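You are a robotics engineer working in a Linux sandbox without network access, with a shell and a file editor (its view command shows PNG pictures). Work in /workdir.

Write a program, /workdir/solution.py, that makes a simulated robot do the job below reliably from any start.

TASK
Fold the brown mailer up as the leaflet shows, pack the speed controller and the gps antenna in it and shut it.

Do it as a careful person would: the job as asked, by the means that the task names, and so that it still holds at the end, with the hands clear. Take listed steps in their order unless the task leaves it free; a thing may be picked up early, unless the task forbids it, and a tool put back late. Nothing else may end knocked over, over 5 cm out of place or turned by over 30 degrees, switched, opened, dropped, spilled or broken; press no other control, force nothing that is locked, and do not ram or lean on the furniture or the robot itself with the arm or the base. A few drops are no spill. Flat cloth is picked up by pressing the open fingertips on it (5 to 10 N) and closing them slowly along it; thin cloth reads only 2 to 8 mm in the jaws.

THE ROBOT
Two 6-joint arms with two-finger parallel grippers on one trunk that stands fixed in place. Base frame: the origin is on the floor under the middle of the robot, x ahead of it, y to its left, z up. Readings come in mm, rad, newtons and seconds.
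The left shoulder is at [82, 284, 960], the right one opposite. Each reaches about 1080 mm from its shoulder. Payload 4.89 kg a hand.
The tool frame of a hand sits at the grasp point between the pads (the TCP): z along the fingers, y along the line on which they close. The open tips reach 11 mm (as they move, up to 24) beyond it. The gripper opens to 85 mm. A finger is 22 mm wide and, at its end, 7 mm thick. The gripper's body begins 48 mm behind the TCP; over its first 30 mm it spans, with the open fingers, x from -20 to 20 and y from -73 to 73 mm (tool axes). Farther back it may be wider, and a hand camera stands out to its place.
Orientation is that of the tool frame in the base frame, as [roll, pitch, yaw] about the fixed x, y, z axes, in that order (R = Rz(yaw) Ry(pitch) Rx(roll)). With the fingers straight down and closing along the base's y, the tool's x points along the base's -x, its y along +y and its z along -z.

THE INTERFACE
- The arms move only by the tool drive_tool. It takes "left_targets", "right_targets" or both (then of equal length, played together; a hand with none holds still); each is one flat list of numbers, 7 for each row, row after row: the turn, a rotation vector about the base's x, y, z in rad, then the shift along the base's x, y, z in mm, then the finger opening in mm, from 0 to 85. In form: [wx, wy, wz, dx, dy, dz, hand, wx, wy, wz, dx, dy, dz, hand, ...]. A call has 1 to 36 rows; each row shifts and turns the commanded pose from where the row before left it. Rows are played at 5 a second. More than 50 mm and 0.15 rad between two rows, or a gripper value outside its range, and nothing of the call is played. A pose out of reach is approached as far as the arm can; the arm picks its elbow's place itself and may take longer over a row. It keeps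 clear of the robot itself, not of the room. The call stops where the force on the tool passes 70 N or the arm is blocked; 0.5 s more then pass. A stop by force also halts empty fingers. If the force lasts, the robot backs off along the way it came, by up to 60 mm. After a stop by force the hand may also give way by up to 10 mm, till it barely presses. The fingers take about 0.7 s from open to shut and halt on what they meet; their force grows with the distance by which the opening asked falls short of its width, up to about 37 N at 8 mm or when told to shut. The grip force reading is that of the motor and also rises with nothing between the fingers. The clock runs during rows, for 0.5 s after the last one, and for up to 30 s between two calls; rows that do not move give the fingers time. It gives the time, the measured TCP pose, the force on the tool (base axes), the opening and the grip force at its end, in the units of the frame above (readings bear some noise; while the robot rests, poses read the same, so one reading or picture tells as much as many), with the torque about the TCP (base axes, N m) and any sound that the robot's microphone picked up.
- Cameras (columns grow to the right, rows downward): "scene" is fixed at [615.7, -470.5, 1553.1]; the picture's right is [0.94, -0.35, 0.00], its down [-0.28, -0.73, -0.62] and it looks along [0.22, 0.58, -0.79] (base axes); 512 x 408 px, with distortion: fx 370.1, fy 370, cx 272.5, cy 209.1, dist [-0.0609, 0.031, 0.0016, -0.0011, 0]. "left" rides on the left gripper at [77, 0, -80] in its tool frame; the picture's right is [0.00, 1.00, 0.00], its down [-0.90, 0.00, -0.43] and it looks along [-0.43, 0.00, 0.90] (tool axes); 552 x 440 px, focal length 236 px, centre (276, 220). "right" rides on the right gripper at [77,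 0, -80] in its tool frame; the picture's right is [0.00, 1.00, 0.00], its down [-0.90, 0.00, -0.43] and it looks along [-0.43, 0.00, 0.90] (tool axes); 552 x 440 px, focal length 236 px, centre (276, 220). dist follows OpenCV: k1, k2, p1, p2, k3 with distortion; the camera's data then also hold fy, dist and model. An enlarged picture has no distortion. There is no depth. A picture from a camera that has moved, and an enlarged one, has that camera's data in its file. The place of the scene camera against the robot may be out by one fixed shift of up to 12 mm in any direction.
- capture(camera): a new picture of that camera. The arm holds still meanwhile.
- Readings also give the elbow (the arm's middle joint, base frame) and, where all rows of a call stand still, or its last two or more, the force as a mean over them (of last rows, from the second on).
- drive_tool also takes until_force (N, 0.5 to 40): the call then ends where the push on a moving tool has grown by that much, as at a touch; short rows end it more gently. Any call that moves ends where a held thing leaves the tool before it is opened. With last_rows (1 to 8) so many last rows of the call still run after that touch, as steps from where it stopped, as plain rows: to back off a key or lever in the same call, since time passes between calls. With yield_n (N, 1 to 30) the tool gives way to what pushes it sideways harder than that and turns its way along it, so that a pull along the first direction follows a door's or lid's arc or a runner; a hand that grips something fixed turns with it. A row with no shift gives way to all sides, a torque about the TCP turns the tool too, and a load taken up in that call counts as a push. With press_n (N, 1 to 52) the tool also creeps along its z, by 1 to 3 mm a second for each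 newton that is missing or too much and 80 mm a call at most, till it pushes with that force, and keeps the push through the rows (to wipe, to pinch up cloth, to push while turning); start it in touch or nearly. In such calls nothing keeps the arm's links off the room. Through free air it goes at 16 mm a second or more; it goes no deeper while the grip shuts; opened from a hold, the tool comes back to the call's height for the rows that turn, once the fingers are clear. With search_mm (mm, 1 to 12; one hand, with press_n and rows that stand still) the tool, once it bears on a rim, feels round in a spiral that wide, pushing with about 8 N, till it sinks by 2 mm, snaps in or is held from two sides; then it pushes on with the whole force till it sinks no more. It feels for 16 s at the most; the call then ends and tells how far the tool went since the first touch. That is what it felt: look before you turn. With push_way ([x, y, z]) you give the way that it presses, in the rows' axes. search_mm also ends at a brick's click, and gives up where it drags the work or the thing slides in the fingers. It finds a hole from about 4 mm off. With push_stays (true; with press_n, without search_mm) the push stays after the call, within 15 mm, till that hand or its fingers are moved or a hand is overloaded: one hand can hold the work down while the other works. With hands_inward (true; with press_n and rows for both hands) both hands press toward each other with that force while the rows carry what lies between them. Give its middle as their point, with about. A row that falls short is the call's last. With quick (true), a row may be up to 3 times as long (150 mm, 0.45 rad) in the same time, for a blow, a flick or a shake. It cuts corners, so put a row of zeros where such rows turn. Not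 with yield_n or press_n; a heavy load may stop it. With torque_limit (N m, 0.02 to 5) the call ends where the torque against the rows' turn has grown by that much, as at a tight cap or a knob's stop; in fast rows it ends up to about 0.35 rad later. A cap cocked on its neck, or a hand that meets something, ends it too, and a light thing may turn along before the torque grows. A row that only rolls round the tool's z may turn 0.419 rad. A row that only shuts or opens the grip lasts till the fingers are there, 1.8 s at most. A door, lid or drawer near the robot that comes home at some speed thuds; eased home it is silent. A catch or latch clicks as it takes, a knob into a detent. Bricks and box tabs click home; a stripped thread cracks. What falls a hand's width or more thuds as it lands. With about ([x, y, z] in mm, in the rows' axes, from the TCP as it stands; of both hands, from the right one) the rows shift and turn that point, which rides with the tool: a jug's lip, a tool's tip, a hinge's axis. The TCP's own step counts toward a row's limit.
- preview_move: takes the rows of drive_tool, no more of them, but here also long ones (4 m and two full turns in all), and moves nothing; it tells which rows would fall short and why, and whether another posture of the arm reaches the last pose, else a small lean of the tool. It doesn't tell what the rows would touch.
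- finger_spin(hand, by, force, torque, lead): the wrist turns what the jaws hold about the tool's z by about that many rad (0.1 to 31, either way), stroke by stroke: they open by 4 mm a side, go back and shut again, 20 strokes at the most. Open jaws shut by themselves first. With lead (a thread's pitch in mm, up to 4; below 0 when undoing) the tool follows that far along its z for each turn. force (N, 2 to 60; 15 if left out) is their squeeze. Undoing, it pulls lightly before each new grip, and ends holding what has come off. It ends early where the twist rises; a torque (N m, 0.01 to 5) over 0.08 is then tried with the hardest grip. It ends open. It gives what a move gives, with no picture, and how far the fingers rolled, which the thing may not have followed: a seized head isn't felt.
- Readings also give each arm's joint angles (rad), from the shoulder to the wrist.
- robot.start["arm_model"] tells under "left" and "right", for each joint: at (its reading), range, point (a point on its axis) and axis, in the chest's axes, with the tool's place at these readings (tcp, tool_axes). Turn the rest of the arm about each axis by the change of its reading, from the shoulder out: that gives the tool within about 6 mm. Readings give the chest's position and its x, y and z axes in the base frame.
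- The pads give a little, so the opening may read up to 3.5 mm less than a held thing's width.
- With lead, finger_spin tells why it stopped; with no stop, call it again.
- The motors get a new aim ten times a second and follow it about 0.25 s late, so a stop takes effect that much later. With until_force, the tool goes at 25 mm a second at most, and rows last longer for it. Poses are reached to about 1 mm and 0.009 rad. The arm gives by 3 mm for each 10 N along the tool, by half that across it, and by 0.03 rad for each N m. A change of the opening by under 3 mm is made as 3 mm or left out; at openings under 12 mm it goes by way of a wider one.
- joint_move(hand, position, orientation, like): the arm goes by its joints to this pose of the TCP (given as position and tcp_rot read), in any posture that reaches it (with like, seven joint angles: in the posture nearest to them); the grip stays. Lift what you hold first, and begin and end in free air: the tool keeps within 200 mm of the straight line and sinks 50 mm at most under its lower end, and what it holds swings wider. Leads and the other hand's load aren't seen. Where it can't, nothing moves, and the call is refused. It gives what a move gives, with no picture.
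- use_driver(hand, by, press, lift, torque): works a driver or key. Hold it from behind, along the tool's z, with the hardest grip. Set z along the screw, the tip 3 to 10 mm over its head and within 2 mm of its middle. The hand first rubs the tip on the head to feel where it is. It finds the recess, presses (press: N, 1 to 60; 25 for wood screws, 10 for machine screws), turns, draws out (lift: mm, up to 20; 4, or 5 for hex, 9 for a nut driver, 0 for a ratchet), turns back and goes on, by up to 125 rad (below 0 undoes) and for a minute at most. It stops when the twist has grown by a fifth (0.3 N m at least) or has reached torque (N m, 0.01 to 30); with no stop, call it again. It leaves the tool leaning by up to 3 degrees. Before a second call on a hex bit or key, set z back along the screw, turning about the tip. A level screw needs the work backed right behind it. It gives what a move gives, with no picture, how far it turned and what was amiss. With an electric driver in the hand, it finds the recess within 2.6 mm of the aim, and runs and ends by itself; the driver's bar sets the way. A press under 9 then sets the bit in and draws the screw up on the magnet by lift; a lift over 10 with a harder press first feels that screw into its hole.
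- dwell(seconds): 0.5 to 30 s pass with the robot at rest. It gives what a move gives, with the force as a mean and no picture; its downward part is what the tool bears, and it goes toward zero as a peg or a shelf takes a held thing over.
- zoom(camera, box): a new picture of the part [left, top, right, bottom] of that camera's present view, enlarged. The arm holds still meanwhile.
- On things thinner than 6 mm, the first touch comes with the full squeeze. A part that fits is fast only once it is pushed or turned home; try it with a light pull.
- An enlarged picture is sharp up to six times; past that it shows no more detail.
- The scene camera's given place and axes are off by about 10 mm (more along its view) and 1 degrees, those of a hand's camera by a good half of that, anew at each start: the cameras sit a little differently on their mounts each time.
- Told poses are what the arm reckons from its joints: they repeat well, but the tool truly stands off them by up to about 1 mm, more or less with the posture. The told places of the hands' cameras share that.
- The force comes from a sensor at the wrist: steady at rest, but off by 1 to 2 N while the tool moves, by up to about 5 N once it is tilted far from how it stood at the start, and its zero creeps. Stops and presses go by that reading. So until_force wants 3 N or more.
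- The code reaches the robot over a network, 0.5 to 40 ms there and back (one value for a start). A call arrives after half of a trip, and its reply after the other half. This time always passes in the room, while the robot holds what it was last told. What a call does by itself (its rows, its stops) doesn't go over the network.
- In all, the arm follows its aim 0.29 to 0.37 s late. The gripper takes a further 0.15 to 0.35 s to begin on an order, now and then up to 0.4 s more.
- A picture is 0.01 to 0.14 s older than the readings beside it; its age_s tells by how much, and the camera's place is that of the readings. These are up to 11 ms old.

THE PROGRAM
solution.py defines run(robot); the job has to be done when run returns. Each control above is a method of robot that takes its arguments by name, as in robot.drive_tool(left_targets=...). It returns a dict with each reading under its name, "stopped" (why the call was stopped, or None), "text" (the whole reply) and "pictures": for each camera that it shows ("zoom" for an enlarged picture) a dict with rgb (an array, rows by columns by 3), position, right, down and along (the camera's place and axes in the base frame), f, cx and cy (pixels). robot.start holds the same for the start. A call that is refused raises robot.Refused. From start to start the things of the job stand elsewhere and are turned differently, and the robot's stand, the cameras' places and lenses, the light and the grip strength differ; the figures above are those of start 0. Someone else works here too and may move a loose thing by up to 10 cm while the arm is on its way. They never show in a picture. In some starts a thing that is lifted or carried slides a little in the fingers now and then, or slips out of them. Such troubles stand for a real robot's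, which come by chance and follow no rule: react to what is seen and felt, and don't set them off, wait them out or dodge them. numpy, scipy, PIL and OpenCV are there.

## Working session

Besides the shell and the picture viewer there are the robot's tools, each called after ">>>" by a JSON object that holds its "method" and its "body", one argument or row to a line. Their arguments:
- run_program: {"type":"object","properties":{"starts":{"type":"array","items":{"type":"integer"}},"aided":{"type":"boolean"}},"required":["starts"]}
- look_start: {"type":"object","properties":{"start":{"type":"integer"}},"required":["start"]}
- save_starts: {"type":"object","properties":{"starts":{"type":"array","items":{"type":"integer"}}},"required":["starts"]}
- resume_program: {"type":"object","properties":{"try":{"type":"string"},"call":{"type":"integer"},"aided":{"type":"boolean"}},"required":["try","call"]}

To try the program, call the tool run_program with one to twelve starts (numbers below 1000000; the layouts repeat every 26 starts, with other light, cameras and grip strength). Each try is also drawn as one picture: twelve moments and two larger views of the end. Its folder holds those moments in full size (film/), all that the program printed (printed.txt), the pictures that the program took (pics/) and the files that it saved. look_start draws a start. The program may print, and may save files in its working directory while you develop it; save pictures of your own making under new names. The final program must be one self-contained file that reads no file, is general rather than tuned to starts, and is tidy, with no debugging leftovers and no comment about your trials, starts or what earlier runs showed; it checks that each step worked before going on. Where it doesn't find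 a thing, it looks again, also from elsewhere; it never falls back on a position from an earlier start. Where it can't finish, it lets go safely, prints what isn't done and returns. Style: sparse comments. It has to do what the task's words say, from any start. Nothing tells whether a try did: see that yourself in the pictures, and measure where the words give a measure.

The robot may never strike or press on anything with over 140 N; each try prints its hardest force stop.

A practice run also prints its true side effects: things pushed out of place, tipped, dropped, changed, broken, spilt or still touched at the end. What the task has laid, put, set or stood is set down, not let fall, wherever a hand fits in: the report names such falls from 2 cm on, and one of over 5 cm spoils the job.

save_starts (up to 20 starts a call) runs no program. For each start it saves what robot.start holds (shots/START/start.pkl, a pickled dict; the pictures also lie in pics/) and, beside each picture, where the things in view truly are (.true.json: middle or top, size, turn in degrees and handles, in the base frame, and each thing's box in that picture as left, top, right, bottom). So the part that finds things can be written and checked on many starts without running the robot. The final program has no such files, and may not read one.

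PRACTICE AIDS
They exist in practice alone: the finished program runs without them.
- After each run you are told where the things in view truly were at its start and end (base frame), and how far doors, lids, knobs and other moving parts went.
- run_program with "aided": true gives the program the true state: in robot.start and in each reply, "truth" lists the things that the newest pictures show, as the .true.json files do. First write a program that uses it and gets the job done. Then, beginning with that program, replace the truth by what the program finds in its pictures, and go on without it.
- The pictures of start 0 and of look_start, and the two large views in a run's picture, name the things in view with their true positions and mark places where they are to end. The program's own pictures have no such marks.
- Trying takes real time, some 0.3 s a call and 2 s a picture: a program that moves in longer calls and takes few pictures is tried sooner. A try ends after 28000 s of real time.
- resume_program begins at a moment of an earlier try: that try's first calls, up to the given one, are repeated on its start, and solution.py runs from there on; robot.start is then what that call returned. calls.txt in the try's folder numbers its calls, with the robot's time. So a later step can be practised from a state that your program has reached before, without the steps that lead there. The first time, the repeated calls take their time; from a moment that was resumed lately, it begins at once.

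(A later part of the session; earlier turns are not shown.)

```bash
cd /workdir && cat src/d_job.py
```

```text
# ---------------------------------------------------------------- the job

WORK_Y = -100.0
SWEPT = 290.0
PRESS_POINTS = [vec(s * x, y, 0) for s in (1, -1) for x, y in (
    (178, 0), (113, 0), (50, 0), (50, -78), (100, -75), (55, 80), (100, 75), (50, 175), (90, 162), (35, 232))]
SLOTS = {'speed controller': (1, -1), 'gps antenna': (-1, -6)}


class Job:
    def __init__(self, robot):
        self.arms = Arms(robot)
        self.mounts = {hand: np.zeros(6) for hand in HANDS}
        self.mailer = self.edge = self.held = None
        self.items = {}

    # ---- looking

    def capture(self, hand):
        return View(self.arms.robot.capture(camera=hand)['pictures'][hand], hand, self.mounts[hand])

    def look(self, poses):
        self.arms.travel({hand: [drawn_in(hand, pose)] for hand, pose in poses.items()})
        return [self.capture(hand) for hand in poses]

    def aside(self, hand):
        return lookout(vec(self.edge + 130, HANDS[hand] * 330, TABLE), 370, -90 * HANDS[hand], 10)

    def rest(self, hand):
        self.arms.travel({hand: [self.aside(hand)]})

    def note_items(self, views):
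        for view in views:
            for name, frame in find_items(view).items():
                if view.hand == ITEMS[name][0] or name not in self.items:
                    self.items[name] = frame

    def survey(self):
        """Finds the blank and the table's edge, and calibrates both hand cameras on the blank."""
        for y, pitch in ((290, 10), (200, 20), (360, 5), (250, 15)):
            for mount in self.mounts.values():
                mount[:] = 0
            wide = {hand: lookout(vec(800, s * y, TABLE), 370, -90 * s, pitch) for hand, s in HANDS.items()}
            views = self.look(wide)
            mailer, agreement = refine(views, search_blank(views))
            self.edge = find_edge(views)
            if agreement < 0.15 or self.edge is None:
                continue
            self.arms.travel({'right': [shifted(wide['right'], (-60, y - 480, 0))]})
            for hand, s in HANDS.items():
                for twist, distance in ((80, 330), (0, 260), (-90, 330)):
                    views += self.look({hand: lookout(mailer.middle, distance, twist * s, 20)})
                self.arms.travel({hand: [shifted(wide[hand], (-60, s * (480 - y), 0))]})
            for _ in range(2):
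                self.mailer, agreement = refine(views, mailer, mounts=self.mounts)
                mailer = self.mailer
            self.edge = find_edge(views)
            if agreement > 0.7 and self.edge:
                return self.note_items(views[:2])
        raise Failed('the flat mailer was not found')

    def find_blank(self):
        for distance, pitch in ((330, 10), (380, 20), (300, 0)):
            views = self.look({hand: lookout(self.mailer.middle + (0, s * 60, 0), distance, -90 * s, pitch, 12)
                               for hand, s in HANDS.items()})
            self.note_items(views)
            for guess in (lambda: climb(views, self.mailer, 16), lambda: search_blank(views)):
                mailer, agreement = refine(views, guess())
                if agreement > 0.7:
                    self.mailer = mailer
                    return
        raise Failed('the flat mailer was lost from sight')

    def observe(self, hands, loose, distance=340):
        """The mailer as the free hands see it from their sides."""
        for pitch in (0, 18, -12):
            target = carry(self.mailer.panel['bottom'], (0, 10, 40))
            views = self.look({hand: lookout(target, distance, -90 * HANDS[hand], pitch, 30 * HANDS[hand])
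                               for hand in hands})
            for guess in (lambda: self.mailer, lambda: climb(views, self.mailer, 16, loose)):
                mailer, agreement = refine(views, guess(), loose)
                if agreement > 0.65:
                    return mailer
        raise Failed('the mailer does not look as it should')

    # ---- the two items

    def find_item(self, name):
        hand = ITEMS[name][0]
        s = HANDS[hand]
        spots = [self.items.pop(name)[0]] if name in self.items else []
        for spot in spots + [vec(self.edge + x, s * y, TABLE) for x, y in ((180, 330), (300, 250), (100, 450))]:
            found = find_items(self.look({hand: lookout(spot, 330, -90 * s, 15)})[0])
            if name in found:
                return found[name]
        raise Failed(f'the {name} was not found')

    def pick(self, name):
        """Returns the hand's pose in the frame of the item that it holds."""
        hand, width = ITEMS[name]
        item = self.items.get(name) or self.find_item(name)
        for _ in range(6):
            outward = from_shoulder(hand, item[0])
            if name == 'gps antenna':
                item = (item[0], rot(Z, heading(outward)))
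            elif item[1][:, 0] @ outward < 0:
                item = (item[0], item[1] @ rot(Z, 180))
            lean = np.clip((norm(outward) - 860) / 5, 9, 32)
            grasp = tips(vec(0, 0, 5 + 11 * sin(lean)), -90, lean, 180, width)
            above = opened(backed(grasp, 85), 80)
            self.arms.travel({hand: [shifted(place(item, above), (0, 0, 70)), place(item, above)]})
            seen = find_items(self.capture(hand)).get(name)
            if seen is None or norm(seen[0] - item[0]) > 25:
                item = seen or self.find_item(name)
                continue
            turn = 0 if name == 'gps antenna' else wrap(2 * heading(item[1].T @ seen[1][:, 0])) / 2
            item = (seen[0], item[1] @ rot(Z, turn))
            self.arms.move(hand, [opened(backed(grasp, 30), 80)], item)
            blocked = self.arms.move(hand, [opened(grasp, 80)], item, until_force=8)
            if not blocked and abs(self.arms.grip(hand, width - 12) - width + 1) < 5:
                return opened(grasp, width - 12)
            self.arms.grip(hand, 80)
            self.arms.withdraw(hand, 120)
        raise Failed(f'the {name} could not be picked up')

    def set_down(self, name, pose, clearance):
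        """Lowers the held item till it touches and lets go. Tells whether it was still in the hand."""
        hand, width = ITEMS[name]
        if abs(self.arms.width(hand) - width + 1) > 5:
            return False
        self.arms.move(hand, [shifted(pose, (0, 0, 12))])
        self.arms.move(hand, [shifted(pose, (0, 0, -2))], until_force=4)
        self.arms.grip(hand, width + clearance)
        self.arms.move(hand, [backed(self.arms.aim[hand], 25), shifted(backed(self.arms.aim[hand], 25), 65 * Z)])
        return True

    def room_at(self, spot):
        """How far spot lies outside what the mailer and the hands will sweep."""
        stops = [self.mailer.middle, vec(self.edge + 110, WORK_Y, TABLE), vec(*self.work_place(20), TABLE)]
        way = np.vstack([np.linspace(a, b, 10) for a, b in zip(stops, stops[1:])])
        return np.linalg.norm(way - spot, axis=1).min() - SWEPT

    def clear_way(self):
        for name, (hand, _) in ITEMS.items():
            s = HANDS[hand]
            for attempt in range(5):
                if name not in self.items:
                    self.items[name] = self.find_item(name)
                spot = self.items[name][0]
                if self.room_at(spot) > 0 and norm(from_shoulder(hand, spot)) < 900:
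                    break
                if attempt == 4:
                    raise Failed(f'the {name} could not be moved out of the way')
                grasp = self.pick(name)
                parks = (flat(self.edge + 85, s * y, 0) for y in range(300, 900, 10))
                self.items[name] = next(park for park in parks if self.room_at(park[0]) > 25)
                pose = place(self.items[name], grasp)
                self.arms.move(hand, [shifted(self.arms.aim[hand], (0, 0, 25))])
                self.arms.travel({hand: [shifted(pose, (0, 0, 25))]})
                if not self.set_down(name, pose, 20):
                    self.arms.withdraw(hand, 110)
                self.items[name] = self.find_item(name)

    # ---- laying the blank at the table's edge

    def drag(self, goal):
        """One stroke of two pressing fingertips toward the goal."""
        start, rest = self.mailer, wrap(goal.yaw - self.mailer.yaw)
        turn = np.clip(1.25 * rest, -60, 60)
        target = goal.middle if abs(turn) < 60 else vec(self.edge + 115, -60, TABLE)
        shift = 1.08 * (target - start.middle)
        count = int(max(abs(turn) / 4, norm(shift) / 8, 4))
        way = [start.moved(*shift[:2] * min(1, 1.6 * t), turn * max(0, 1.25 * t - 0.25))
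               for t in np.linspace(0, 1, count + 1)]
        options = {}
        for hand, s in HANDS.items():
            axes = [rot(Z, m.yaw - start.yaw - turn / 2) @ rot(X, -25 * s) @ rot(Y, -15) @ rot(Z, 90 * s) @ DOWN
                    for m in way]
            options[hand] = []
            for point in PRESS_POINTS:
                track = np.array([carry(m.frame, point) for m in way])
                poses = [(p + 13 * Z - tip_length(0) * a[:, 2], a, 0) for p, a in zip(track, axes)]
                inside = np.abs(track[:, 0] - self.edge - 160).max() < 140
                if inside and all(in_reach(hand, shifted(pose, 90 * Z)) for pose in poses):
                    options[hand].append((track, poses))
        pairs = [(norm(a[0] - b[0]) + (a - b)[:, 1].min(), dict(left=left, right=right))
                 for a, left in options['left'] for b, right in options['right'] if (a - b)[:, 1].min() > 140]
        if not pairs:
            raise Failed('there is no place to press on the mailer')
        ways = max(pairs, key=lambda pair: pair[0])[1]
        self.arms.travel({hand: [shifted(way[0], (0, 0, 90)), way[0]] for hand, way in ways.items()})
        self.arms.press(HANDS, 10)
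        sunk = {hand: (self.arms.aim[hand][0] - way[0][0]) * Z for hand, way in ways.items()}
        self.arms.drive({hand: [shifted(pose, sunk[hand]) for pose in way[1:]] for hand, way in ways.items()},
                        press_n=10, push_way=[0, 0, -1])
        self.arms.drive({hand: [shifted(self.arms.aim[hand], (0, 0, 90))] for hand in HANDS})

    def lay_at_edge(self):
        goal = Mailer(self.edge + 58.5, WORK_Y, -90)
        for _ in range(12):
            self.clear_way()
            crease = carry(self.mailer.frame, FRONT - 42 * X)
            if (abs(crease[0] - self.edge - 6) < 7 and abs(wrap(self.mailer.yaw + 90)) < 5
                    and abs(self.mailer.y - WORK_Y) < 30):
                return
            self.drag(goal)
            self.find_blank()
        raise Failed('the blank could not be laid at the edge')

    # ---- folding

    def take_hold(self, hand, panel, pose):
        self.held = (hand, panel, pose)

    def bring(self, folds=(), middle=None, yaw=None, lift=0, hop=0):
        """Leads the held panel so that the mailer comes to this place and these folds."""
        hand, panel, pose = self.held
        start = self.mailer
        shift = vec(0, 0, 0) if middle is None else vec(*middle, TABLE) - start.middle
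        turn = 0 if yaw is None else yaw - start.yaw
        change = {name: angle - start.folds.get(name, 0) for name, angle in dict(folds).items()}
        count = int(max(norm(shift) / 15, abs(turn) / 6, *(abs(c) / 5 for c in change.values()), 1))
        way = []
        for t in np.arange(1, count + 1) / count:
            self.mailer = start.moved(*t * shift[:2], t * turn).folded(
                {name: start.folds.get(name, 0) + t * c for name, c in change.items()})
            way.append(shifted(place(self.mailer.panel[panel], pose), (0, 0, t * lift + hop * sin(180 * t))))
        self.arms.drive({hand: way})

    def follow(self, loose):
        """Sees how far the front wall has slid in the pinch and how the creases stand."""
        seen = self.observe(['left'], loose)
        slid = relative(self.mailer.frame, seen.frame)[0][0]
        hand, panel, pose = self.held
        self.take_hold(hand, panel, shifted(pose, (-slid, 0, 0)))
        self.mailer = self.mailer.moved(*slid * self.mailer.frame[1][:2, 0], 0)
        return seen.folds

    def work_place(self, y):
        return min(self.edge + 140, max(self.edge + 70, 745)), y

    def raise_front(self):
        arms = self.arms
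        for _ in range(3):
            self.lay_at_edge()
            frame, path = self.mailer.frame, scoop_path()
            hold = place(frame, tips(vec(-40, 20, 12), -90, 25, 170))
            self.rest('left')
            arms.travel({'right': [place(frame, shifted(path[0], 60 * Z))]})
            arms.travel({'left': [shifted(hold, (0, 0, 80)), hold]})
            arms.press(['left'], 15, push_stays=True)
            arms.move('right', path, frame, step=20)
            caught = 1.5 < arms.grip('right', 0) < 7
            arms.move('left', [shifted(hold, (0, 20, 90))])
            self.rest('left')
            if caught:
                break
            arms.grip('right', 20)
            arms.withdraw('right', 100)
            self.find_blank()
        else:
            raise Failed('the front wall could not be gripped')
        self.mailer = Mailer(self.mailer.x, self.mailer.y, wrap(self.mailer.yaw), {'front': 35})
        self.take_hold('right', 'front', front_pinch())
        self.bring({'front': 90}, lift=1)
        self.bring(middle=(self.edge + 100, -60), yaw=45, lift=1)
        self.bring(middle=self.work_place(-20), yaw=90, lift=0.5)
        self.follow({'front': 3})

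    def raise_back(self):
        arms = self.arms
        for _ in range(3):
            frame = self.mailer.frame
            hold = [tips(vec(*p), 210, 58, 65) for p in ((74, 129, 110), (62, 102, 40), (62, 102, 16))]
            arms.travel({'left': [place(frame, hold[0])]})
            arms.move('left', hold[1:], frame)
            arms.press(['left'], 15, push_stays=True)
            self.bring({'bottom': 93, 'back': 93, 'front': -3})
            self.bring({'bottom': 125, 'back': 125})
            self.bring({'bottom': 75, 'back': 75, 'front': 15})
            arms.move('left', [tips(vec(*p), 210, 58, 65) for p in ((66, 111, 30), (170, 140, 50), (280, 160, 110))],
                      frame)
            self.bring({'bottom': 0, 'back': 52, 'front': 90})
            self.bring({'front': 118}, lift=0.5)
            self.bring({'front': 85}, lift=0.5)
            folds = self.follow({'front': 3, 'back': 15, 'lid': 6})
            self.mailer = self.mailer.folded({'back': folds['back']})
            if folds['back'] > 38:
                return
        raise Failed('the back wall does not stay up')

    def fold_ears(self, s):
        hand = 'left' if s > 0 else 'right'
        ears = {'front ear': (-1, 90 - self.mailer.folds['front']), 'back ear': (1, 87 - self.mailer.folds['back'])}
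        for _ in range(3):
            for name, (wall, lean) in ears.items():
                path = [place(self.mailer.frame, pose) for pose in ear_path(s, wall, max(lean, 0))]
                self.arms.travel({hand: path[:1]})
                self.arms.drive({hand: path[1:]}, step=25)
                self.mailer = self.mailer.folded({(name, s): 88})
            return

    def roll_side(self, s):
        arms, hand = self.arms, 'left' if s > 0 else 'right'
        clicks, path = arms.clicks, raise_path(s)
        arms.travel({hand: [place(self.mailer.panel['bottom'], path[0])]})
        arms.move(hand, path[1:], self.mailer.panel['bottom'], step=25)
        if s > 0:
            self.bring({'bottom': 89, 'back': 89, 'front': 88}, lift=-3)
        frame, (over, squeeze) = self.mailer.panel['bottom'], roll_paths(s)
        arms.move(hand, over, frame, step=15)
        arms.move(hand, squeeze, frame)
        for gap in (10.5, 10, 11, 9.5):
            # With the jaws barely shut, the pad's friction draws the tab down into its slot.
            arms.move(hand, [at_wall(s, 85 - gap, 27, gap)] * 4, frame)
            arms.move(hand, [at_wall(s, 85 - gap, 17, gap)], frame, step=1.5)
            arms.grip(hand, 6)
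            if arms.clicks > clicks:
                break
            arms.grip(hand, 18)
            arms.move(hand, [at_wall(s, 70, 27, 18)], frame)
        else:
            raise Failed('a side wall does not lock')
        self.mailer = self.mailer.folded({'back': 90, 'front': 89, ('front ear', s): 90, ('back ear', s): 90,
                                          ('outer', s): 90, ('top', s): 81, ('inner', s): 99})

    def fold_left_side(self):
        self.fold_ears(1)
        self.rest('left')
        self.bring({'bottom': 85, 'back': 85, 'lid': 0})
        self.bring(lift=-3)
        self.roll_side(1)

    def change_hands(self):
        arms = self.arms
        if not 7 < arms.grip('left', 0) < 14:
            raise Failed('the finished side wall could not be gripped')
        self.take_hold('left', 'bottom', at_wall(1, 80, 18))
        arms.grip('right', 16)
        arms.withdraw('right', 60)
        self.rest('right')

    def fold_right_side(self):
        self.change_hands()
        self.bring({'bottom': 0}, (max(self.edge + 40, 660), 0), hop=3)
        self.fold_ears(-1)
        self.rest('right')
        self.bring({'bottom': 90}, self.work_place(30), lift=-2, hop=3)
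        self.roll_side(-1)
        self.arms.grip('right', 24)
        self.arms.withdraw('right', 80)
        self.rest('right')
        self.bring({'bottom': 0}, (max(self.edge + 10, 660), 0), hop=3)
        self.arms.grip('left', 26)
        self.arms.move('left', [at_wall(1, 67, 85, 26, -12), at_wall(1, 150, 150, 26)], self.mailer.frame)
        self.held = None

    # ---- packing and shutting

    def pack(self):
        for name, (hand, width) in ITEMS.items():
            self.mailer = self.observe(HANDS, {'lid': 6})
            self.arms.travel({h: [self.aside(h)] for h in HANDS})
            grasp = self.pick(name)
            s, y = SLOTS[name]
            slot = swung((vec(s * 36, y, CARD), rot(Z, 90)), vec(s * (36 - width / 2), y, CARD), -s * Y, 13)
            pose = place(place(self.mailer.frame, slot), grasp)
            self.arms.move(hand, [shifted(self.arms.aim[hand], (0, 0, 25))])
            over = shifted(pose, (0, 0, 80))
            beside = shifted(over, self.mailer.frame[1] @ (s * 200, -30, 0))
            self.arms.travel({hand: [shifted(beside, (0, 0, -50)), beside, over]})
            self.set_down(name, pose, 7)
            self.arms.travel({hand: [shifted(self.arms.aim[hand], self.mailer.frame[1] @ (s * 200, -30, 30))]})

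    def fold_wings(self):
        arms = self.arms
        for (holder, s), sweeper in zip(HANDS.items(), ('right', 'left')):
            self.mailer = self.observe(HANDS, {'lid': 6})
            frame = self.mailer.frame
            above, path = tips(vec(0, 51.5, 245), 90 * s, width=45), wing_path(-s)
            arms.travel({holder: [place(frame, above)], sweeper: [place(frame, shifted(path[0], (-60 * s, 0, 60)))]})
            arms.move(holder, [tips(vec(0, 51.5, 143), 90 * s, width=45)], frame)
            if not 1.5 < arms.grip(holder, 0) < 7:
                raise Failed('the lid could not be gripped')
            arms.move(sweeper, path, frame, step=25)
            arms.grip(holder, 40)
            arms.move(holder, [above], frame)
            self.mailer = self.mailer.folded({('wing', -s): 88})

    def fold_tuck(self):
        arms = self.arms
        self.mailer = self.observe(HANDS, {'lid': 6, ('wing', 1): 10, ('wing', -1): 10})
        frame, path = self.mailer.frame, tuck_path()

        def beside(out, y, width):
            return tips(vec(50 + out, y, 105 + out), 90, 45, 0, width)

        arms.travel({'left': [place(frame, beside(90, 40, 45))]})
        arms.move('left', [beside(0, 40, 45), beside(0, 49, 8), beside(0, 50, 0)], frame)
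        arms.grip('left', 0)
        arms.travel({'right': [place(frame, path[0])]})
        arms.move('right', path[1:], frame, step=25)
        arms.move('left', [beside(0, 40, 45), beside(90, 40, 45)], frame)
        self.mailer = self.mailer.folded({'tuck': 53, ('wing', 1): 100})

    def shut(self):
        arms = self.arms
        self.mailer = self.observe(HANDS, {'lid': 6, 'tuck': 15, ('wing', 1): 10, ('wing', -1): 10})
        frame = self.mailer.frame
        hold = [tips(vec(x, -5, z), 90, 35, 0) for x, z in ((140, 180), (86, 100), (86, 70))]
        arms.travel({'left': [place(frame, hold[0])]})
        arms.move('left', hold[1:], frame)
        arms.press(['left'], 6, push_stays=True)
        arms.travel({'right': [place(frame, shifted(astride(0), (0, 3, 85)))]})
        arms.move('right', [shifted(astride(0), (0, 2, 20)), astride(0)], frame)
        arms.move('right', [astride(a) for a in (10, 20, 30, 36, 42, 48, *range(52, 72, 2), 72, 76, 80, 85, 88, 90)],
                  frame)
        arms.move('right', [shifted(astride(90), (0, 0, -4)), shifted(astride(90), (0, 0, 80))], frame)
        arms.move('left', hold[1::-1], frame)
        self.mailer = self.mailer.folded({'lid': 90, 'tuck': 90, ('wing', 1): 90, ('wing', -1): 90})
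        self.mailer = self.observe(HANDS, {'lid': 10})

    def let_go(self):
        for hand in HANDS:
            self.arms.sync(hand)
            self.arms.grip(hand, min(85, self.arms.width(hand) + 14))
            self.arms.withdraw(hand, 90)

    def steps(self):
        return (('find the mailer', self.survey),
                ('fold the front wall', self.raise_front),
                ('fold the back wall', self.raise_back),
                ('fold the first side', self.fold_left_side),
                ('fold the second side', self.fold_right_side),
                ('pack the items', self.pack),
                ('fold the wings', self.fold_wings),
                ('fold the tuck flap', self.fold_tuck),
                ('shut the lid', self.shut))


def run(robot):
    job = Job(robot)
    steps = job.steps()
    for done, (_, step) in enumerate(steps):
        try:
            step()
        except (Failed, robot.Refused) as trouble:
            print(f'Stopped: {trouble}. Not done:', ', '.join(name for name, _ in steps[done:]))
            job.let_go()
            return
    print('The mailer is packed and shut.')
```

```bash
cd /workdir && cat dev/hook.py dev/build.py dev/l.sh dev/x1.py && ls runs | tail -8
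```

```text
# ======== dev hook
import inspect, pickle, base64
np.set_printoptions(precision=1, suppress=True, linewidth=200)
_LOG = open('log.txt', 'w')
def log(*a):
    _LOG.write(' '.join(str(x) for x in a) + '\n'); _LOG.flush()
SH={'right front ear':'rfe','front wall':'FW','right outer wall':'row','right wall top':'rwt','right inner wall':'riw','left front ear':'lfe','right back ear':'rbe','left outer wall':'low','back wall':'BW','left wall top':'lwt','left inner wall':'liw','left back ear':'lbe','left lid wing':'lw','lid':'LID','right lid wing':'rw','tuck flap':'TF'}
def _where():
    o=[(f.function,f.lineno) for f in inspect.stack(0)[2:14] if (hasattr(Job,f.function) or f.function=='experiment') and f.function not in ('look','capture')]
    return '<'.join(f'{f}:{l}' for f,l in o[:2])
class Spy:
    def __init__(s,r): s.r=r; s.start=r.start; s.Refused=r.Refused; s.n=0; s.T={}; s.shown={}; s.t=0
    def truth(s,r):
        T={t['name'].replace('brown mailer ',''):t for t in r.get('truth') or []}; s.T.update(T); o=''
        m=T.get('brown mailer')
        if m:
            now=(*m['centre'],m['yaw'],m['tilt'])
            if now!=s.shown.get('m'): o+='M(%.0f %.0f %.0f y%.0f t%.0f)'%now; s.shown['m']=now
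        for k in SH:
            if k in T and abs(T[k]['now']-s.shown.get(k,0))>1.5: o+=f' {SH[k]}={T[k]["now"]:.0f}'; s.shown[k]=T[k]['now']
        for k in ITEMS:
            if k in T and norm(vec(*T[k]['centre'])-s.shown.get(k,0))>2: o+=f' {k[:3]}{[round(x) for x in T[k]["centre"]]}'; s.shown[k]=vec(*T[k]['centre'])
        return o
    def drive_tool(s,**k):
        r=s.r.drive_tool(**k); s.n+=1; s.t=r['time_s']
        odd=[l[:150] for l in r['text'].split('\n') if not any(l.startswith(x) for x in ('time_s','left_','right_','chest','left joints allow','right joints allow','hardest press','stops so far'))]
        odd=['TOUCH' if 'as much as was asked' in l else l for l in odd]
        o=''.join(f' {h[0]}F={np.round(r[h+"_wrist_force"]).astype(int)} w={r[h+"_width"]}' for h in HANDS if h+'_targets' in k)
        log(f'[{s.n}] {s.t:.0f}s',_where(),o,s.truth(r),*(['!!']+odd if odd else []))
        return r
    def __getattr__(s,name):
        def f(**k):
            r=getattr(s.r,name)(**k); s.n+=1; o=s.truth(r)
            if o: log(f'[{s.n}] {name}',o)
            return r
        return f
def show(m): return '%.1f %.1f y%.1f '%(m.x,m.y,wrap(m.yaw))
_refine=refine
def refine(views,mailer,loose=(),mounts=()):
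    m,a=_refine(views,mailer,loose,mounts); t=SPY.T.get('brown mailer'); c=carry(m.panel['bottom'],(0,0,1.5))
    log(f'   SEE[{SPY.n}]',_where(),len(views),show(m),f'a={a:.2f}',{k:round(m.folds[k]) for k in loose} or '','err',np.r_[c[:2]-t['centre'][:2],wrap(m.yaw-t['yaw'])] if t else '',dict(mounts) or '')
    return m,a
_items=find_items
def find_items(view,*a):
    f=_items(view,*a)
    if f and _where().split(':')[0] not in ('note_items',): log(f'   ITEM[{SPY.n}]',{k[:3]:v[0][:2]-(SPY.T[k]['centre'][:2] if k in SPY.T else 0) for k,v in f.items()})
    return f
_steps=Job.steps
def steps(job):
    out=[]
    def wrapped(i,name,step):
        def f():
            st={k:v for k,v in vars(job).items() if k!='arms'}; m=st['mailer']; st['mailer']=m and (m.x,m.y,m.yaw,m.folds); st['aim']=job.arms.aim
            pickle.dump((SPY.n,st),open(f'state{i}.pkl','wb')); log(f'== step {i} {name} after call {SPY.n} edge {job.edge}')
            try: step()
            except Failed as e: log('FAILED',e); raise
        return f
    if RESUME:
        st=pickle.loads(base64.b64decode(RESUME))[1]; job.arms.aim=st.pop('aim'); st['mailer']=st['mailer'] and Mailer(*st['mailer']); vars(job).update(st)
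    if 'experiment' in globals():
        for h in HANDS: job.arms.aim[h]=opened(job.arms.measured(h),0 if job.arms.reading[h+'_finger_force']>15 else min(85,job.arms.width(h)))
        return [('exp',wrapped(99,'exp',lambda:experiment(job)))]
    return [(name,wrapped(i,name,step)) for i,(name,step) in enumerate(_steps(job))][FIRST:LAST]
Job.steps=steps
_run=run
def run(robot):
    global SPY
    SPY=Spy(robot); _run(SPY); log('END',SPY.n,SPY.t)
"build.py final | dev [last] | resume RUN first [last]"
import sys,glob,pickle,base64,os,ast
os.chdir('/workdir'); a=sys.argv[1:]
s=''.join(open(f).read() for f in sorted(glob.glob('src/*.py')))
if a[0]!='final':
    R,first,last=None,0,99
    X=''
    if a[0]=='exp': X=open(a.pop()).read(); a[0]='resume'
    if a[0]=='resume':
        first=int(a[2]); f=glob.glob(f'runs/{a[1]}*/**/state{first}.pkl',recursive=True)[0]; b=open(f,'rb').read(); R=base64.b64encode(b); print(f,'call',pickle.loads(b)[0]); a=a[2:]
    if len(a)>1: last=int(a[1])
    s+=open('dev/hook.py').read()+f'RESUME,FIRST,LAST={R!r},{first},{last}\n'+X
ast.parse(s); open('solution.py','w').write(s)
#!/bin/bash
cd /workdir; d=$(ls -dt runs/* | head -1); echo $d; f=$(find $d -name log.txt); cat $f | cut -c1-260; tail -5 $d/printed.txt; date +%H:%M:%S
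def experiment(job):
    arms=job.arms; s=1; hand='left'
    job.mailer=job.mailer.folded({'bottom': 89, 'back': 89, 'front': 88}); frame=job.mailer.panel['bottom']
    def st(): log('     ',{SH[k]:SPY.T[k]['now'] for k in ('right outer wall','right wall top','right inner wall')})
    sq=[at_wall(s,*p) for p in ((50, 14, 46), (55, 14, 38), (59, 15, 32), (62, 17, 27), (65, 19, 23),(68, 22, 19),(71,25,14))]
    arms.move(hand,[p for p in sq for _ in (0,1)],frame); st()
    arms.move(hand,[at_wall(s,74.5,27,10.5)]*3,frame); st()
    for z in (24,21,18):
        arms.move(hand,[at_wall(s,74.5,z,10.5)],frame); st()
    arms.move(hand,[at_wall(s,76.5,17,7)]*3,frame); st()
    arms.grip(hand,26); st()
033_start3
033_start4
033_start6
034_start16
034_start24
035_start21
036_start21
037_start21
```

```bash
cd /workdir && cat dev/mock.py && cat tmp/v.py && cat tmp/mont.py && ls runs/037* runs/037*/pics | head -60
```

```text
import sys,os,glob,json,pickle,inspect
os.chdir('/workdir'); sys.path.insert(0,'dev')
import geo
exec(''.join(open(f).read() for f in sorted(glob.glob('src/*.py'))))
np.set_printoptions(precision=0,suppress=True,linewidth=160)
LIM=np.degrees([[-2.967,2.967],[-1.658,1.954],[.035,2.862],[-1.152,4.764],[-2.967,2.967],[-3.054,3.054]])
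def truth(n):
    T=json.load(open(glob.glob(f'shots/{n}/pics/*scene.true.json')[0])); T=T if isinstance(T,list) else T.get('things',T)
    return {t['name']:np.r_[t['centre'][:2],t.get('yaw',0)] for t in T if t.get('centre')}
EDGE={0:680,4:680,11:680,16:680,12:628,19:628,20:628,21:628,22:610,23:560}
def where():
    st=[f.function for f in inspect.stack()[2:9]]; ln=[f.lineno for f in inspect.stack()[2:9]]
    o=[(f,l) for f,l in zip(st,ln) if hasattr(Job,f) and f not in ('look','rest','bring')]
    return (f'{o[0][0]}:{o[0][1]}' if o else '?'),'travel' in st
G={}
for k,c in CORNERS.items():
    P=c[:len(c)//2,:2].astype(np.float32); g=np.stack(np.meshgrid(np.arange(-210,211,8.),np.arange(-112,262,8.)),-1).reshape(-1,2)
    g=g[[cv2.pointPolygonTest(P,(float(a),float(b)),False)>=0 for a,b in g]]; G[k]=np.vstack([np.c_[g,np.full(len(g),1.5)],RIMS[k][::2]])
ISS={}
class Mock:
    class Refused(Exception): pass
    def __init__(s,n,full):
        s.n=n; s.full=full; s.start=pickle.load(open(f'shots/{n}/start.pkl','rb')); s.E=EDGE.get(n,580); T=truth(n); s.t=0; s.calls=0; s.pics=0
        s.m=Mailer(*T['brown mailer']); s.items={k:flat(*T[k]) for k in ITEMS}; s.carry={}
        s.P={h:(vec(*s.start[h+'_position']),Rotation.from_euler('xyz',s.start[h+'_tcp_rot']).as_matrix(),85) for h in HANDS}
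        s.q={h:np.degrees(geo.ik(h,*s.P[h][:2])[0]) for h in HANDS}; s.w={h:85 for h in HANDS}
    def issue(s,kind,val):
        k=(s.at,kind); ISS.setdefault(k,{}); ISS[k][s.n]=min(ISS[k].get(s.n,1e9),val)
    def capture(s,camera): s.pics+=1; return {'pictures':{camera:None}}
    def drive_tool(s,**k):
        s.at,free=where(); s.calls+=1
        R={h:np.reshape(k[h+'_targets'],(-1,7)) for h in HANDS if h+'_targets' in k}; N=len(next(iter(R.values()))); assert 0<N<=36; s.t+=N*.2+.5
        for i in range(N):
            for h,r in R.items():
                r=r[i]; assert norm(r[:3])<=.15 and norm(r[3:6])<=50 and 0<=r[6]<=85,(s.at,r)
                s.P[h]=(s.P[h][0]+r[3:6],rot(r[:3],np.degrees(1))@s.P[h][1],r[6]); s.w[h]=r[6]
                res=geo.ik(h,*s.P[h][:2])
                if res is None: s.issue(h+' OUT',0); continue
                j=np.degrees(res[0]); j[5]=s.q[h][5]+wrap(j[5]-s.q[h][5]); j[3]=s.q[h][3]+wrap(j[3]-s.q[h][3]); s.q[h]=j
                mg=np.minimum(j-LIM[:,0],LIM[:,1]-j); mg[2]-=12
                if mg.min()<4: s.issue(f'{h} joint{mg.argmin()}',mg.min())
                p=res[1]; pts=np.vstack([np.linspace(p[2],p[3],20),np.linspace(p[3],p[4]+(p[4]-p[3])*.35,8),np.linspace(p[4],p[5],6)])
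                dx=s.E-pts[:,0]; dz=pts[:,2]-740; d=np.where((dx>0)&(dz>0),np.hypot(dx,dz),np.maximum(dx,dz)).min()-45
                if d<12: s.issue(h+' arm-table',d)
                if s.full:
                    for nm,Q in geo.hand_pts(s.P[h]).items():
                        dx=s.E-Q[:,0]; dz=Q[:,2]-740; d=np.where((dx>0)&(dz>0),np.hypot(dx,dz),np.maximum(dx,dz)).min()
                        if d<3: s.issue(h+' hand-table',d)
                        d=(Q[:,0]-s.E-330-(Q[:,2]-740)*.25).max()
                        if d>0 and 'pad' not in nm and Q[:,2].min()<1050 and abs(Q[:,1].mean())<300: s.issue(h+' leaflet',-d)
                    if free and job.mailer:
                        C=np.vstack([carry(job.mailer.panel[k_],g) for k_,g in G.items()]); d=min(v.min() for v in geo.sdf_parts(C,s.P[h]).values())
                        if d<15 and 'drag' not in s.at: s.issue(h+' travel-mailer',d)
            if s.full and norm(s.P['left'][0]-s.P['right'][0])<420:
                d=geo.hand_gap(s.P['left'],s.P['right'])[0]
                if d<15: s.issue('hand-hand',d)
            A=[geo.ik(h,*s.P[h][:2]) for h in HANDS]
            if all(A):
                L=[np.vstack([np.linspace(a[1][i_],a[1][i_+1],6) for i_ in (2,3,4)]+[np.linspace(a[1][5],s.P[h][0]-100*s.P[h][1][:,2],5)]) for a,h in zip(A,HANDS)]
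                d=np.linalg.norm(L[0][:,None]-L[1],axis=2).min()-100
                if d<10: s.issue('arm-arm',d)
        o={'stopped':None,'text':'click'}
        for h in HANDS:
            w=s.w[h]; held=s.carry.get(h)
            for nm,f in s.items.items():
                if not held and norm(f[0]-s.P[h][0])<40 and w<ITEMS[nm][1]-2: held=s.carry[h]=(nm,relative(s.P[h][:2],f))
            if held:
                s.items[held[0]]=place(s.P[h][:2],held[1])
                if w>ITEMS[held[0]][1]: del s.carry[h]
                else: w=ITEMS[held[0]][1]-1
            if w==0: w=9.6 if 'change' in s.at else 3
            o.update({h+'_position':s.P[h][0],h+'_tcp_rot':Rotation.from_matrix(s.P[h][1]).as_euler('xyz'),h+'_width':w,h+'_joint angles':np.radians(np.insert(s.q[h],2,0))})
        return o
class View:
    def __init__(s,p,hand,m): s.hand=hand; s.origin=np.zeros(3)
def refine(v,m,loose=(),mounts=()): return (m if m.folds else R.m),.9
search_blank=lambda v:R.m
climb=lambda v,m,*a:m
find_edge=lambda v:R.E
find_items=lambda v,level=0:dict(R.items)
_drag=Job.drag
def drag(s,goal):
    _drag(s,goal); rest=wrap(goal.yaw-s.mailer.yaw); turn=np.clip(1.25*rest,-60,60)
    t=goal.middle if abs(turn)<60 else vec(s.edge+115,-60,TABLE); R.m=s.mailer.moved(*((t-s.mailer.middle)*.97)[:2],turn*.75)
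Job.drag=drag
def go(n,full):
    global R,job
    R=Mock(n,full); job=Job(R)
    for name,step in job.steps():
        try: step()
        except Failed as e: print(n,'FAILED',name,e); break
    return R
if __name__=='__main__':
    full=sys.argv[1]=='f'
    for n in ([int(a) for a in sys.argv[2:]] or range(26)): r=go(n,full)
    print('time',round(r.t),'calls',r.calls,'pics',r.pics)
    for (at,kind),v in ISS.items(): print(at,kind,'n=',len(v),'min',round(min(v.values())),'@',min(v,key=v.get))
import sys,glob,json,pickle,time,os
os.chdir('/workdir')
exec(''.join(open(f).read() for f in ('src/a_base.py','src/b_see.py')))
np.set_printoptions(precision=1,suppress=True,linewidth=160)
from PIL import Image
def load(f,mount=None):
    c=json.load(open(f[:-4]+'.json')); c['rgb']=np.array(Image.open(f).convert('RGB'))
    v=View(c,'left' if 'left' in f.split('/')[-1] else 'right',np.zeros(6) if mount is None else mount); v.raw=c['rgb']; return v
def show(m):
    if isinstance(m,Mailer): return f"{np.r_[m.x,m.y,wrap(m.yaw)]} "+' '.join(f"{k if isinstance(k,str) else k[0]+'%+d'%k[1]}={v:.0f}" for k,v in m.folds.items())
    return np.r_[m[0][:2],heading(m[1][:,0])]
def overlay(v,m,k=2):
    im=cv2.resize(v.raw,None,fx=k,fy=k,interpolation=cv2.INTER_CUBIC)
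    for s in m.slabs():
        uv=((v.project(s[len(s)//2:])+.5)*k-.5); cv2.polylines(im,[(uv*16).astype(np.int32)],True,(255,0,0),1,cv2.LINE_AA,4)
    i,n,uv,_=v.outline(m,2)
    for a in uv: cv2.circle(im,tuple(int(x) for x in ((a+.5)*k-.5).round()),1,(0,255,0),-1)
    return im
def save(ims,n=2,f='tmp/m.png'):
    while len(ims)%n: ims.append(ims[0]*0)
    Image.fromarray(np.vstack([np.hstack(ims[i:i+n]) for i in range(0,len(ims),n)])).save(f)
def truth(n):
    T=json.load(open(glob.glob(f'shots/{n}/pics/*scene.true.json')[0])); T=T if isinstance(T,list) else T.get('things',T)
    return {t['name']:np.r_[(t.get('centre') or t.get('middle'))[:2],t.get('yaw',0)] for t in T if t.get('centre') or t.get('middle')}
import sys
from PIL import Image, ImageDraw
out=sys.argv[1]; n=int(sys.argv[2]); fs=sys.argv[3:]
ims=[Image.open(f).convert('RGB') for f in fs]
W=max(i.width for i in ims);H=max(i.height for i in ims)
o=Image.new('RGB',(W*n,H*((len(ims)+n-1)//n)))
for i,im in enumerate(ims):
    ImageDraw.Draw(im).text((4,4),fs[i].split('/')[-1],fill=(255,0,0))
    o.paste(im,((i%n)*W,(i//n)*H))
o.save(out)
runs/037_start21:
calls.txt
film
film.png
log.txt
pics
printed.txt
solution.py
state3.pkl
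state4.pkl
state5.pkl
state6.pkl
state7.pkl
state8.pkl

runs/037_start21/pics:
117_left.json
117_left.png
172_left.json
172_left.png
173_right.json
173_right.png
176_left.json
176_left.png
189_left.json
189_left.png
190_right.json
190_right.png
194_right.json
194_right.png
207_left.json
207_left.png
208_right.json
208_right.png
217_left.json
217_left.png
218_right.json
218_right.png
226_left.json
226_left.png
227_right.json
227_right.png
236_left.json
236_left.png
237_right.json
237_right.png
248_left.json
248_left.png
249_right.json
249_right.png
```

```bash
cd /workdir && sed -n '/== step 5/,$p' runs/037_start21/log.txt | cut -c1-220
```

```text
== step 5 pack the items after call 44 edge 630.8228106543534
[45] 301s observe:656<pack:940  lF=[-1  1 -2] w=85.3 rF=[1 0 1] w=85.3 
   SEE[47] observe:659<pack:940 2 714.5 -0.8 y91.6  a=0.88 {'lid': -1} err [-0.5  0.2 -0.4] 
[48] 303s pack:941  lF=[-1  1  0] w=85.3 rF=[ 0  1 -1] w=85.3 
[49] 307s pick:689<pack:942  lF=[-1  1  0] w=79.3 
   ITEM[50] {'spe': array([0.2, 0.1])}
[51] 308s pick:696<pack:942  lF=[-1  1  0] w=79.3 
[52] 310s pick:697<pack:942  lF=[0 1 1] w=79.3 
[53] 311s pick:698<pack:942  lF=[0 1 1] w=38.0 
[54] 312s pack:946  lF=[-1  1 -1] w=38.0  spe[715, 340, 773]
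[55] 319s pack:949  lF=[-1  0  0] w=38.0  spe[714, 33, 835]
[56] 320s set_down:709<pack:950  lF=[0 0 0] w=38.0  spe[714, 33, 768]
[57] 322s set_down:710<pack:950  lF=[0 0 1] w=38.0  spe[714, 33, 755] !! TOUCH
[58] 323s set_down:711<pack:950  lF=[0 0 1] w=45.2  spe[714, 33, 751]
[59] 325s set_down:712<pack:950  lF=[0 0 0] w=45.2 
[60] 327s pack:951  lF=[0 0 1] w=45.2 
[61] 331s observe:656<pack:940  lF=[-1  2 -2] w=84.8 rF=[0 0 1] w=85.3 
   SEE[63] observe:659<pack:940 2 714.3 -1.6 y91.7  a=0.88 {'lid': -1} err [-0.7 -0.6 -0.3] 
[64] 334s pack:941  lF=[-1  1  0] w=84.8 rF=[0 1 0] w=85.3 
[65] 338s pick:689<pack:942  rF=[0 0 0] w=79.3 
   ITEM[66] {'gps': array([-0.2,  0.1])}
[67] 339s pick:696<pack:942  rF=[0 0 0] w=79.3 
[68] 341s pick:697<pack:942  rF=[0 0 0] w=79.3 
[69] 342s pick:698<pack:942  rF=[0 0 0] w=52.0 
[70] 343s pack:946  rF=[-1  1 -1] w=52.0  gps[717, -419, 773]
[71] 350s pack:949  rF=[ 0 -2 -2] w=52.0  gps[721, -35, 836]
[72] 351s set_down:709<pack:950  rF=[-1 -1  0] w=52.0  gps[720, -35, 769]
[73] 353s set_down:710<pack:950  rF=[ 0 -1 -1] w=52.0  gps[721, -35, 756] !! TOUCH
[74] 354s set_down:711<pack:950  rF=[ 0  0 -1] w=59.5  gps[721, -35, 751]
[75] 355s set_down:712<pack:950  rF=[ 0 -1 -2] w=59.5 
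[76] 357s pack:951  rF=[ 0 -1 -2] w=59.5 
== step 6 fold the wings after call 76 edge 630.8228106543534
[77] 360s observe:656<fold_wings:956  lF=[ 0  1 -2] w=84.8 rF=[ 0 -1  1] w=85.3 
   SEE[79] observe:659<fold_wings:956 2 714.4 -1.3 y91.7  a=0.88 {'lid': -1} err [-0.6 -0.3 -0.3] 
[80] 363s fold_wings:959  lF=[0 0 0] w=44.7 rF=[1 1 1] w=0.0 
[81] 364s fold_wings:960  lF=[0 0 1] w=44.7 
[82] 366s fold_wings:961  lF=[0 0 0] w=2.9 
[83] 371s fold_wings:963  rF=[ 0 -1  1] w=0.0 M(715 -1 742 y92 t0) lw=85
[84] 372s fold_wings:964  lF=[-1  0  0] w=40.0 M(715 -1 741 y92 t0)
[85] 374s fold_wings:965  lF=[0 0 0] w=46.0 
[86] 377s observe:656<fold_wings:956  lF=[ 0  1 -2] w=85.3 rF=[2 0 0] w=85.3 
   SEE[88] observe:659<fold_wings:956 2 714.4 -2.2 y91.4  a=0.92 {'lid': 0} err [-0.6 -1.2 -0.6] 
[89] 380s fold_wings:959  lF=[-1  2 -2] w=0.0 rF=[ 0  0 -2] w=44.7 
[90] 381s fold_wings:960  rF=[0 0 0] w=44.7 
[91] 382s fold_wings:961  rF=[ 0  0 -1] w=2.9 
[92] 388s fold_wings:963  lF=[-2  1 -4] w=0.0 M(714 -2 742 y92 t0) rw=84
[93] 389s fold_wings:964  rF=[ 0 -1 -1] w=40.0 M(714 -2 741 y92 t0)
[94] 390s fold_wings:965  rF=[ 1  0 -2] w=44.7 
== step 7 fold the tuck flap after call 94 edge 630.8228106543534
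[95] 393s observe:656<fold_tuck:970  lF=[-1  1 -2] w=85.3 rF=[0 0 1] w=85.3 
   SEE[97] observe:659<fold_tuck:970 2 714.1 -2.5 y91.4  a=0.92 {'lid': 1, ('wing', 1): 79, ('wing', -1): 83} err [ 0.1 -0.5 -0.6] 
[98] 394s fold_tuck:976  lF=[-1  1 -3] w=45.2 
[99] 396s fold_tuck:977  lF=[-2  2 -2] w=6.0 M(713 -10 741 y90 t0) rw=172 spe[720, 25, 751] gps[724, -43, 751]
[100] 397s fold_tuck:978  lF=[-1  2 -2] w=6.0 
[101] 398s fold_tuck:979  rF=[ 0 -1  0] w=0.0 M(713 -10 741 y89 t0)
[102] 401s fold_tuck:980  rF=[ 0 -1 -1] w=0.0 M(711 -11 742 y89 t0) TF=50 gps[722, -44, 751]
[103] 402s fold_tuck:981  lF=[-1  1 -3] w=44.7 M(716 -12 741 y88 t0) rw=101 spe[724, 23, 751] gps[727, -45, 751]
== step 8 shut the lid after call 103 edge 630.8228106543534
[104] 404s observe:656<shut:986  lF=[-1  1 -2] w=84.8 rF=[0 1 1] w=84.8 
   SEE[106] observe:659<shut:986 2 715.6 -12.5 y88.2  a=0.92 {'lid': 1, 'tuck': 51, ('wing', 1): 99, ('wing', -1): 84} err [-0.4 -0.5  0.2] 
[107] 406s shut:989  lF=[-2  1 -2] w=0.0 
[108] 408s shut:990  lF=[-1  0 -2] w=0.0 
[109] 410s shut:991  lF=[-1  2  5] w=0.0 
[110] 411s shut:992  rF=[ 0  0 -1] w=36.4 
[111] 412s shut:993  rF=[1 1 5] w=36.9  LID=6 TF=105
[112] 417s shut:994  rF=[0 0 2] w=36.4 M(716 -13 741 y88 t0) lw=89 LID=88 TF=92
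[113] 418s shut:996  rF=[ 0  0 -1] w=36.4  BW=91
[114] 420s shut:997  lF=[-1  1 -2] w=0.0  liw=98
[115] 422s observe:656<shut:999  lF=[-1  0 -2] w=85.3 rF=[1 0 1] w=85.3 
   SEE[117] observe:659<shut:999 2 715.8 -12.4 y88.0  a=0.91 {'lid': 90} err [-0.2  0.6  0. ] 
END 117 422.3
```

View /workdir/runs/037_start21/film.png

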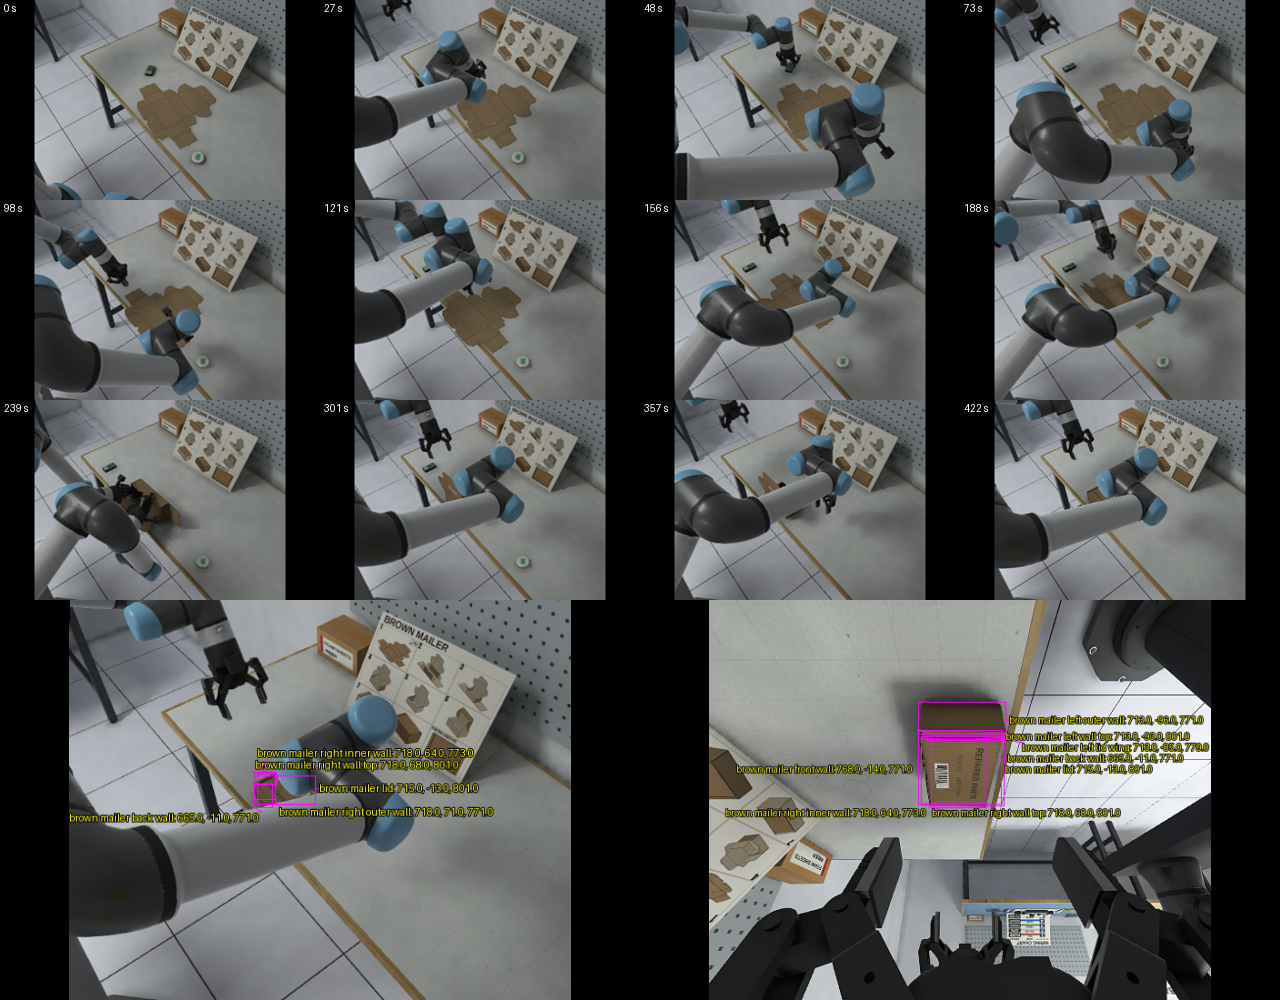

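```bash
cd /workdir && python3 dev/build.py dev
```

```text
(no output)
```

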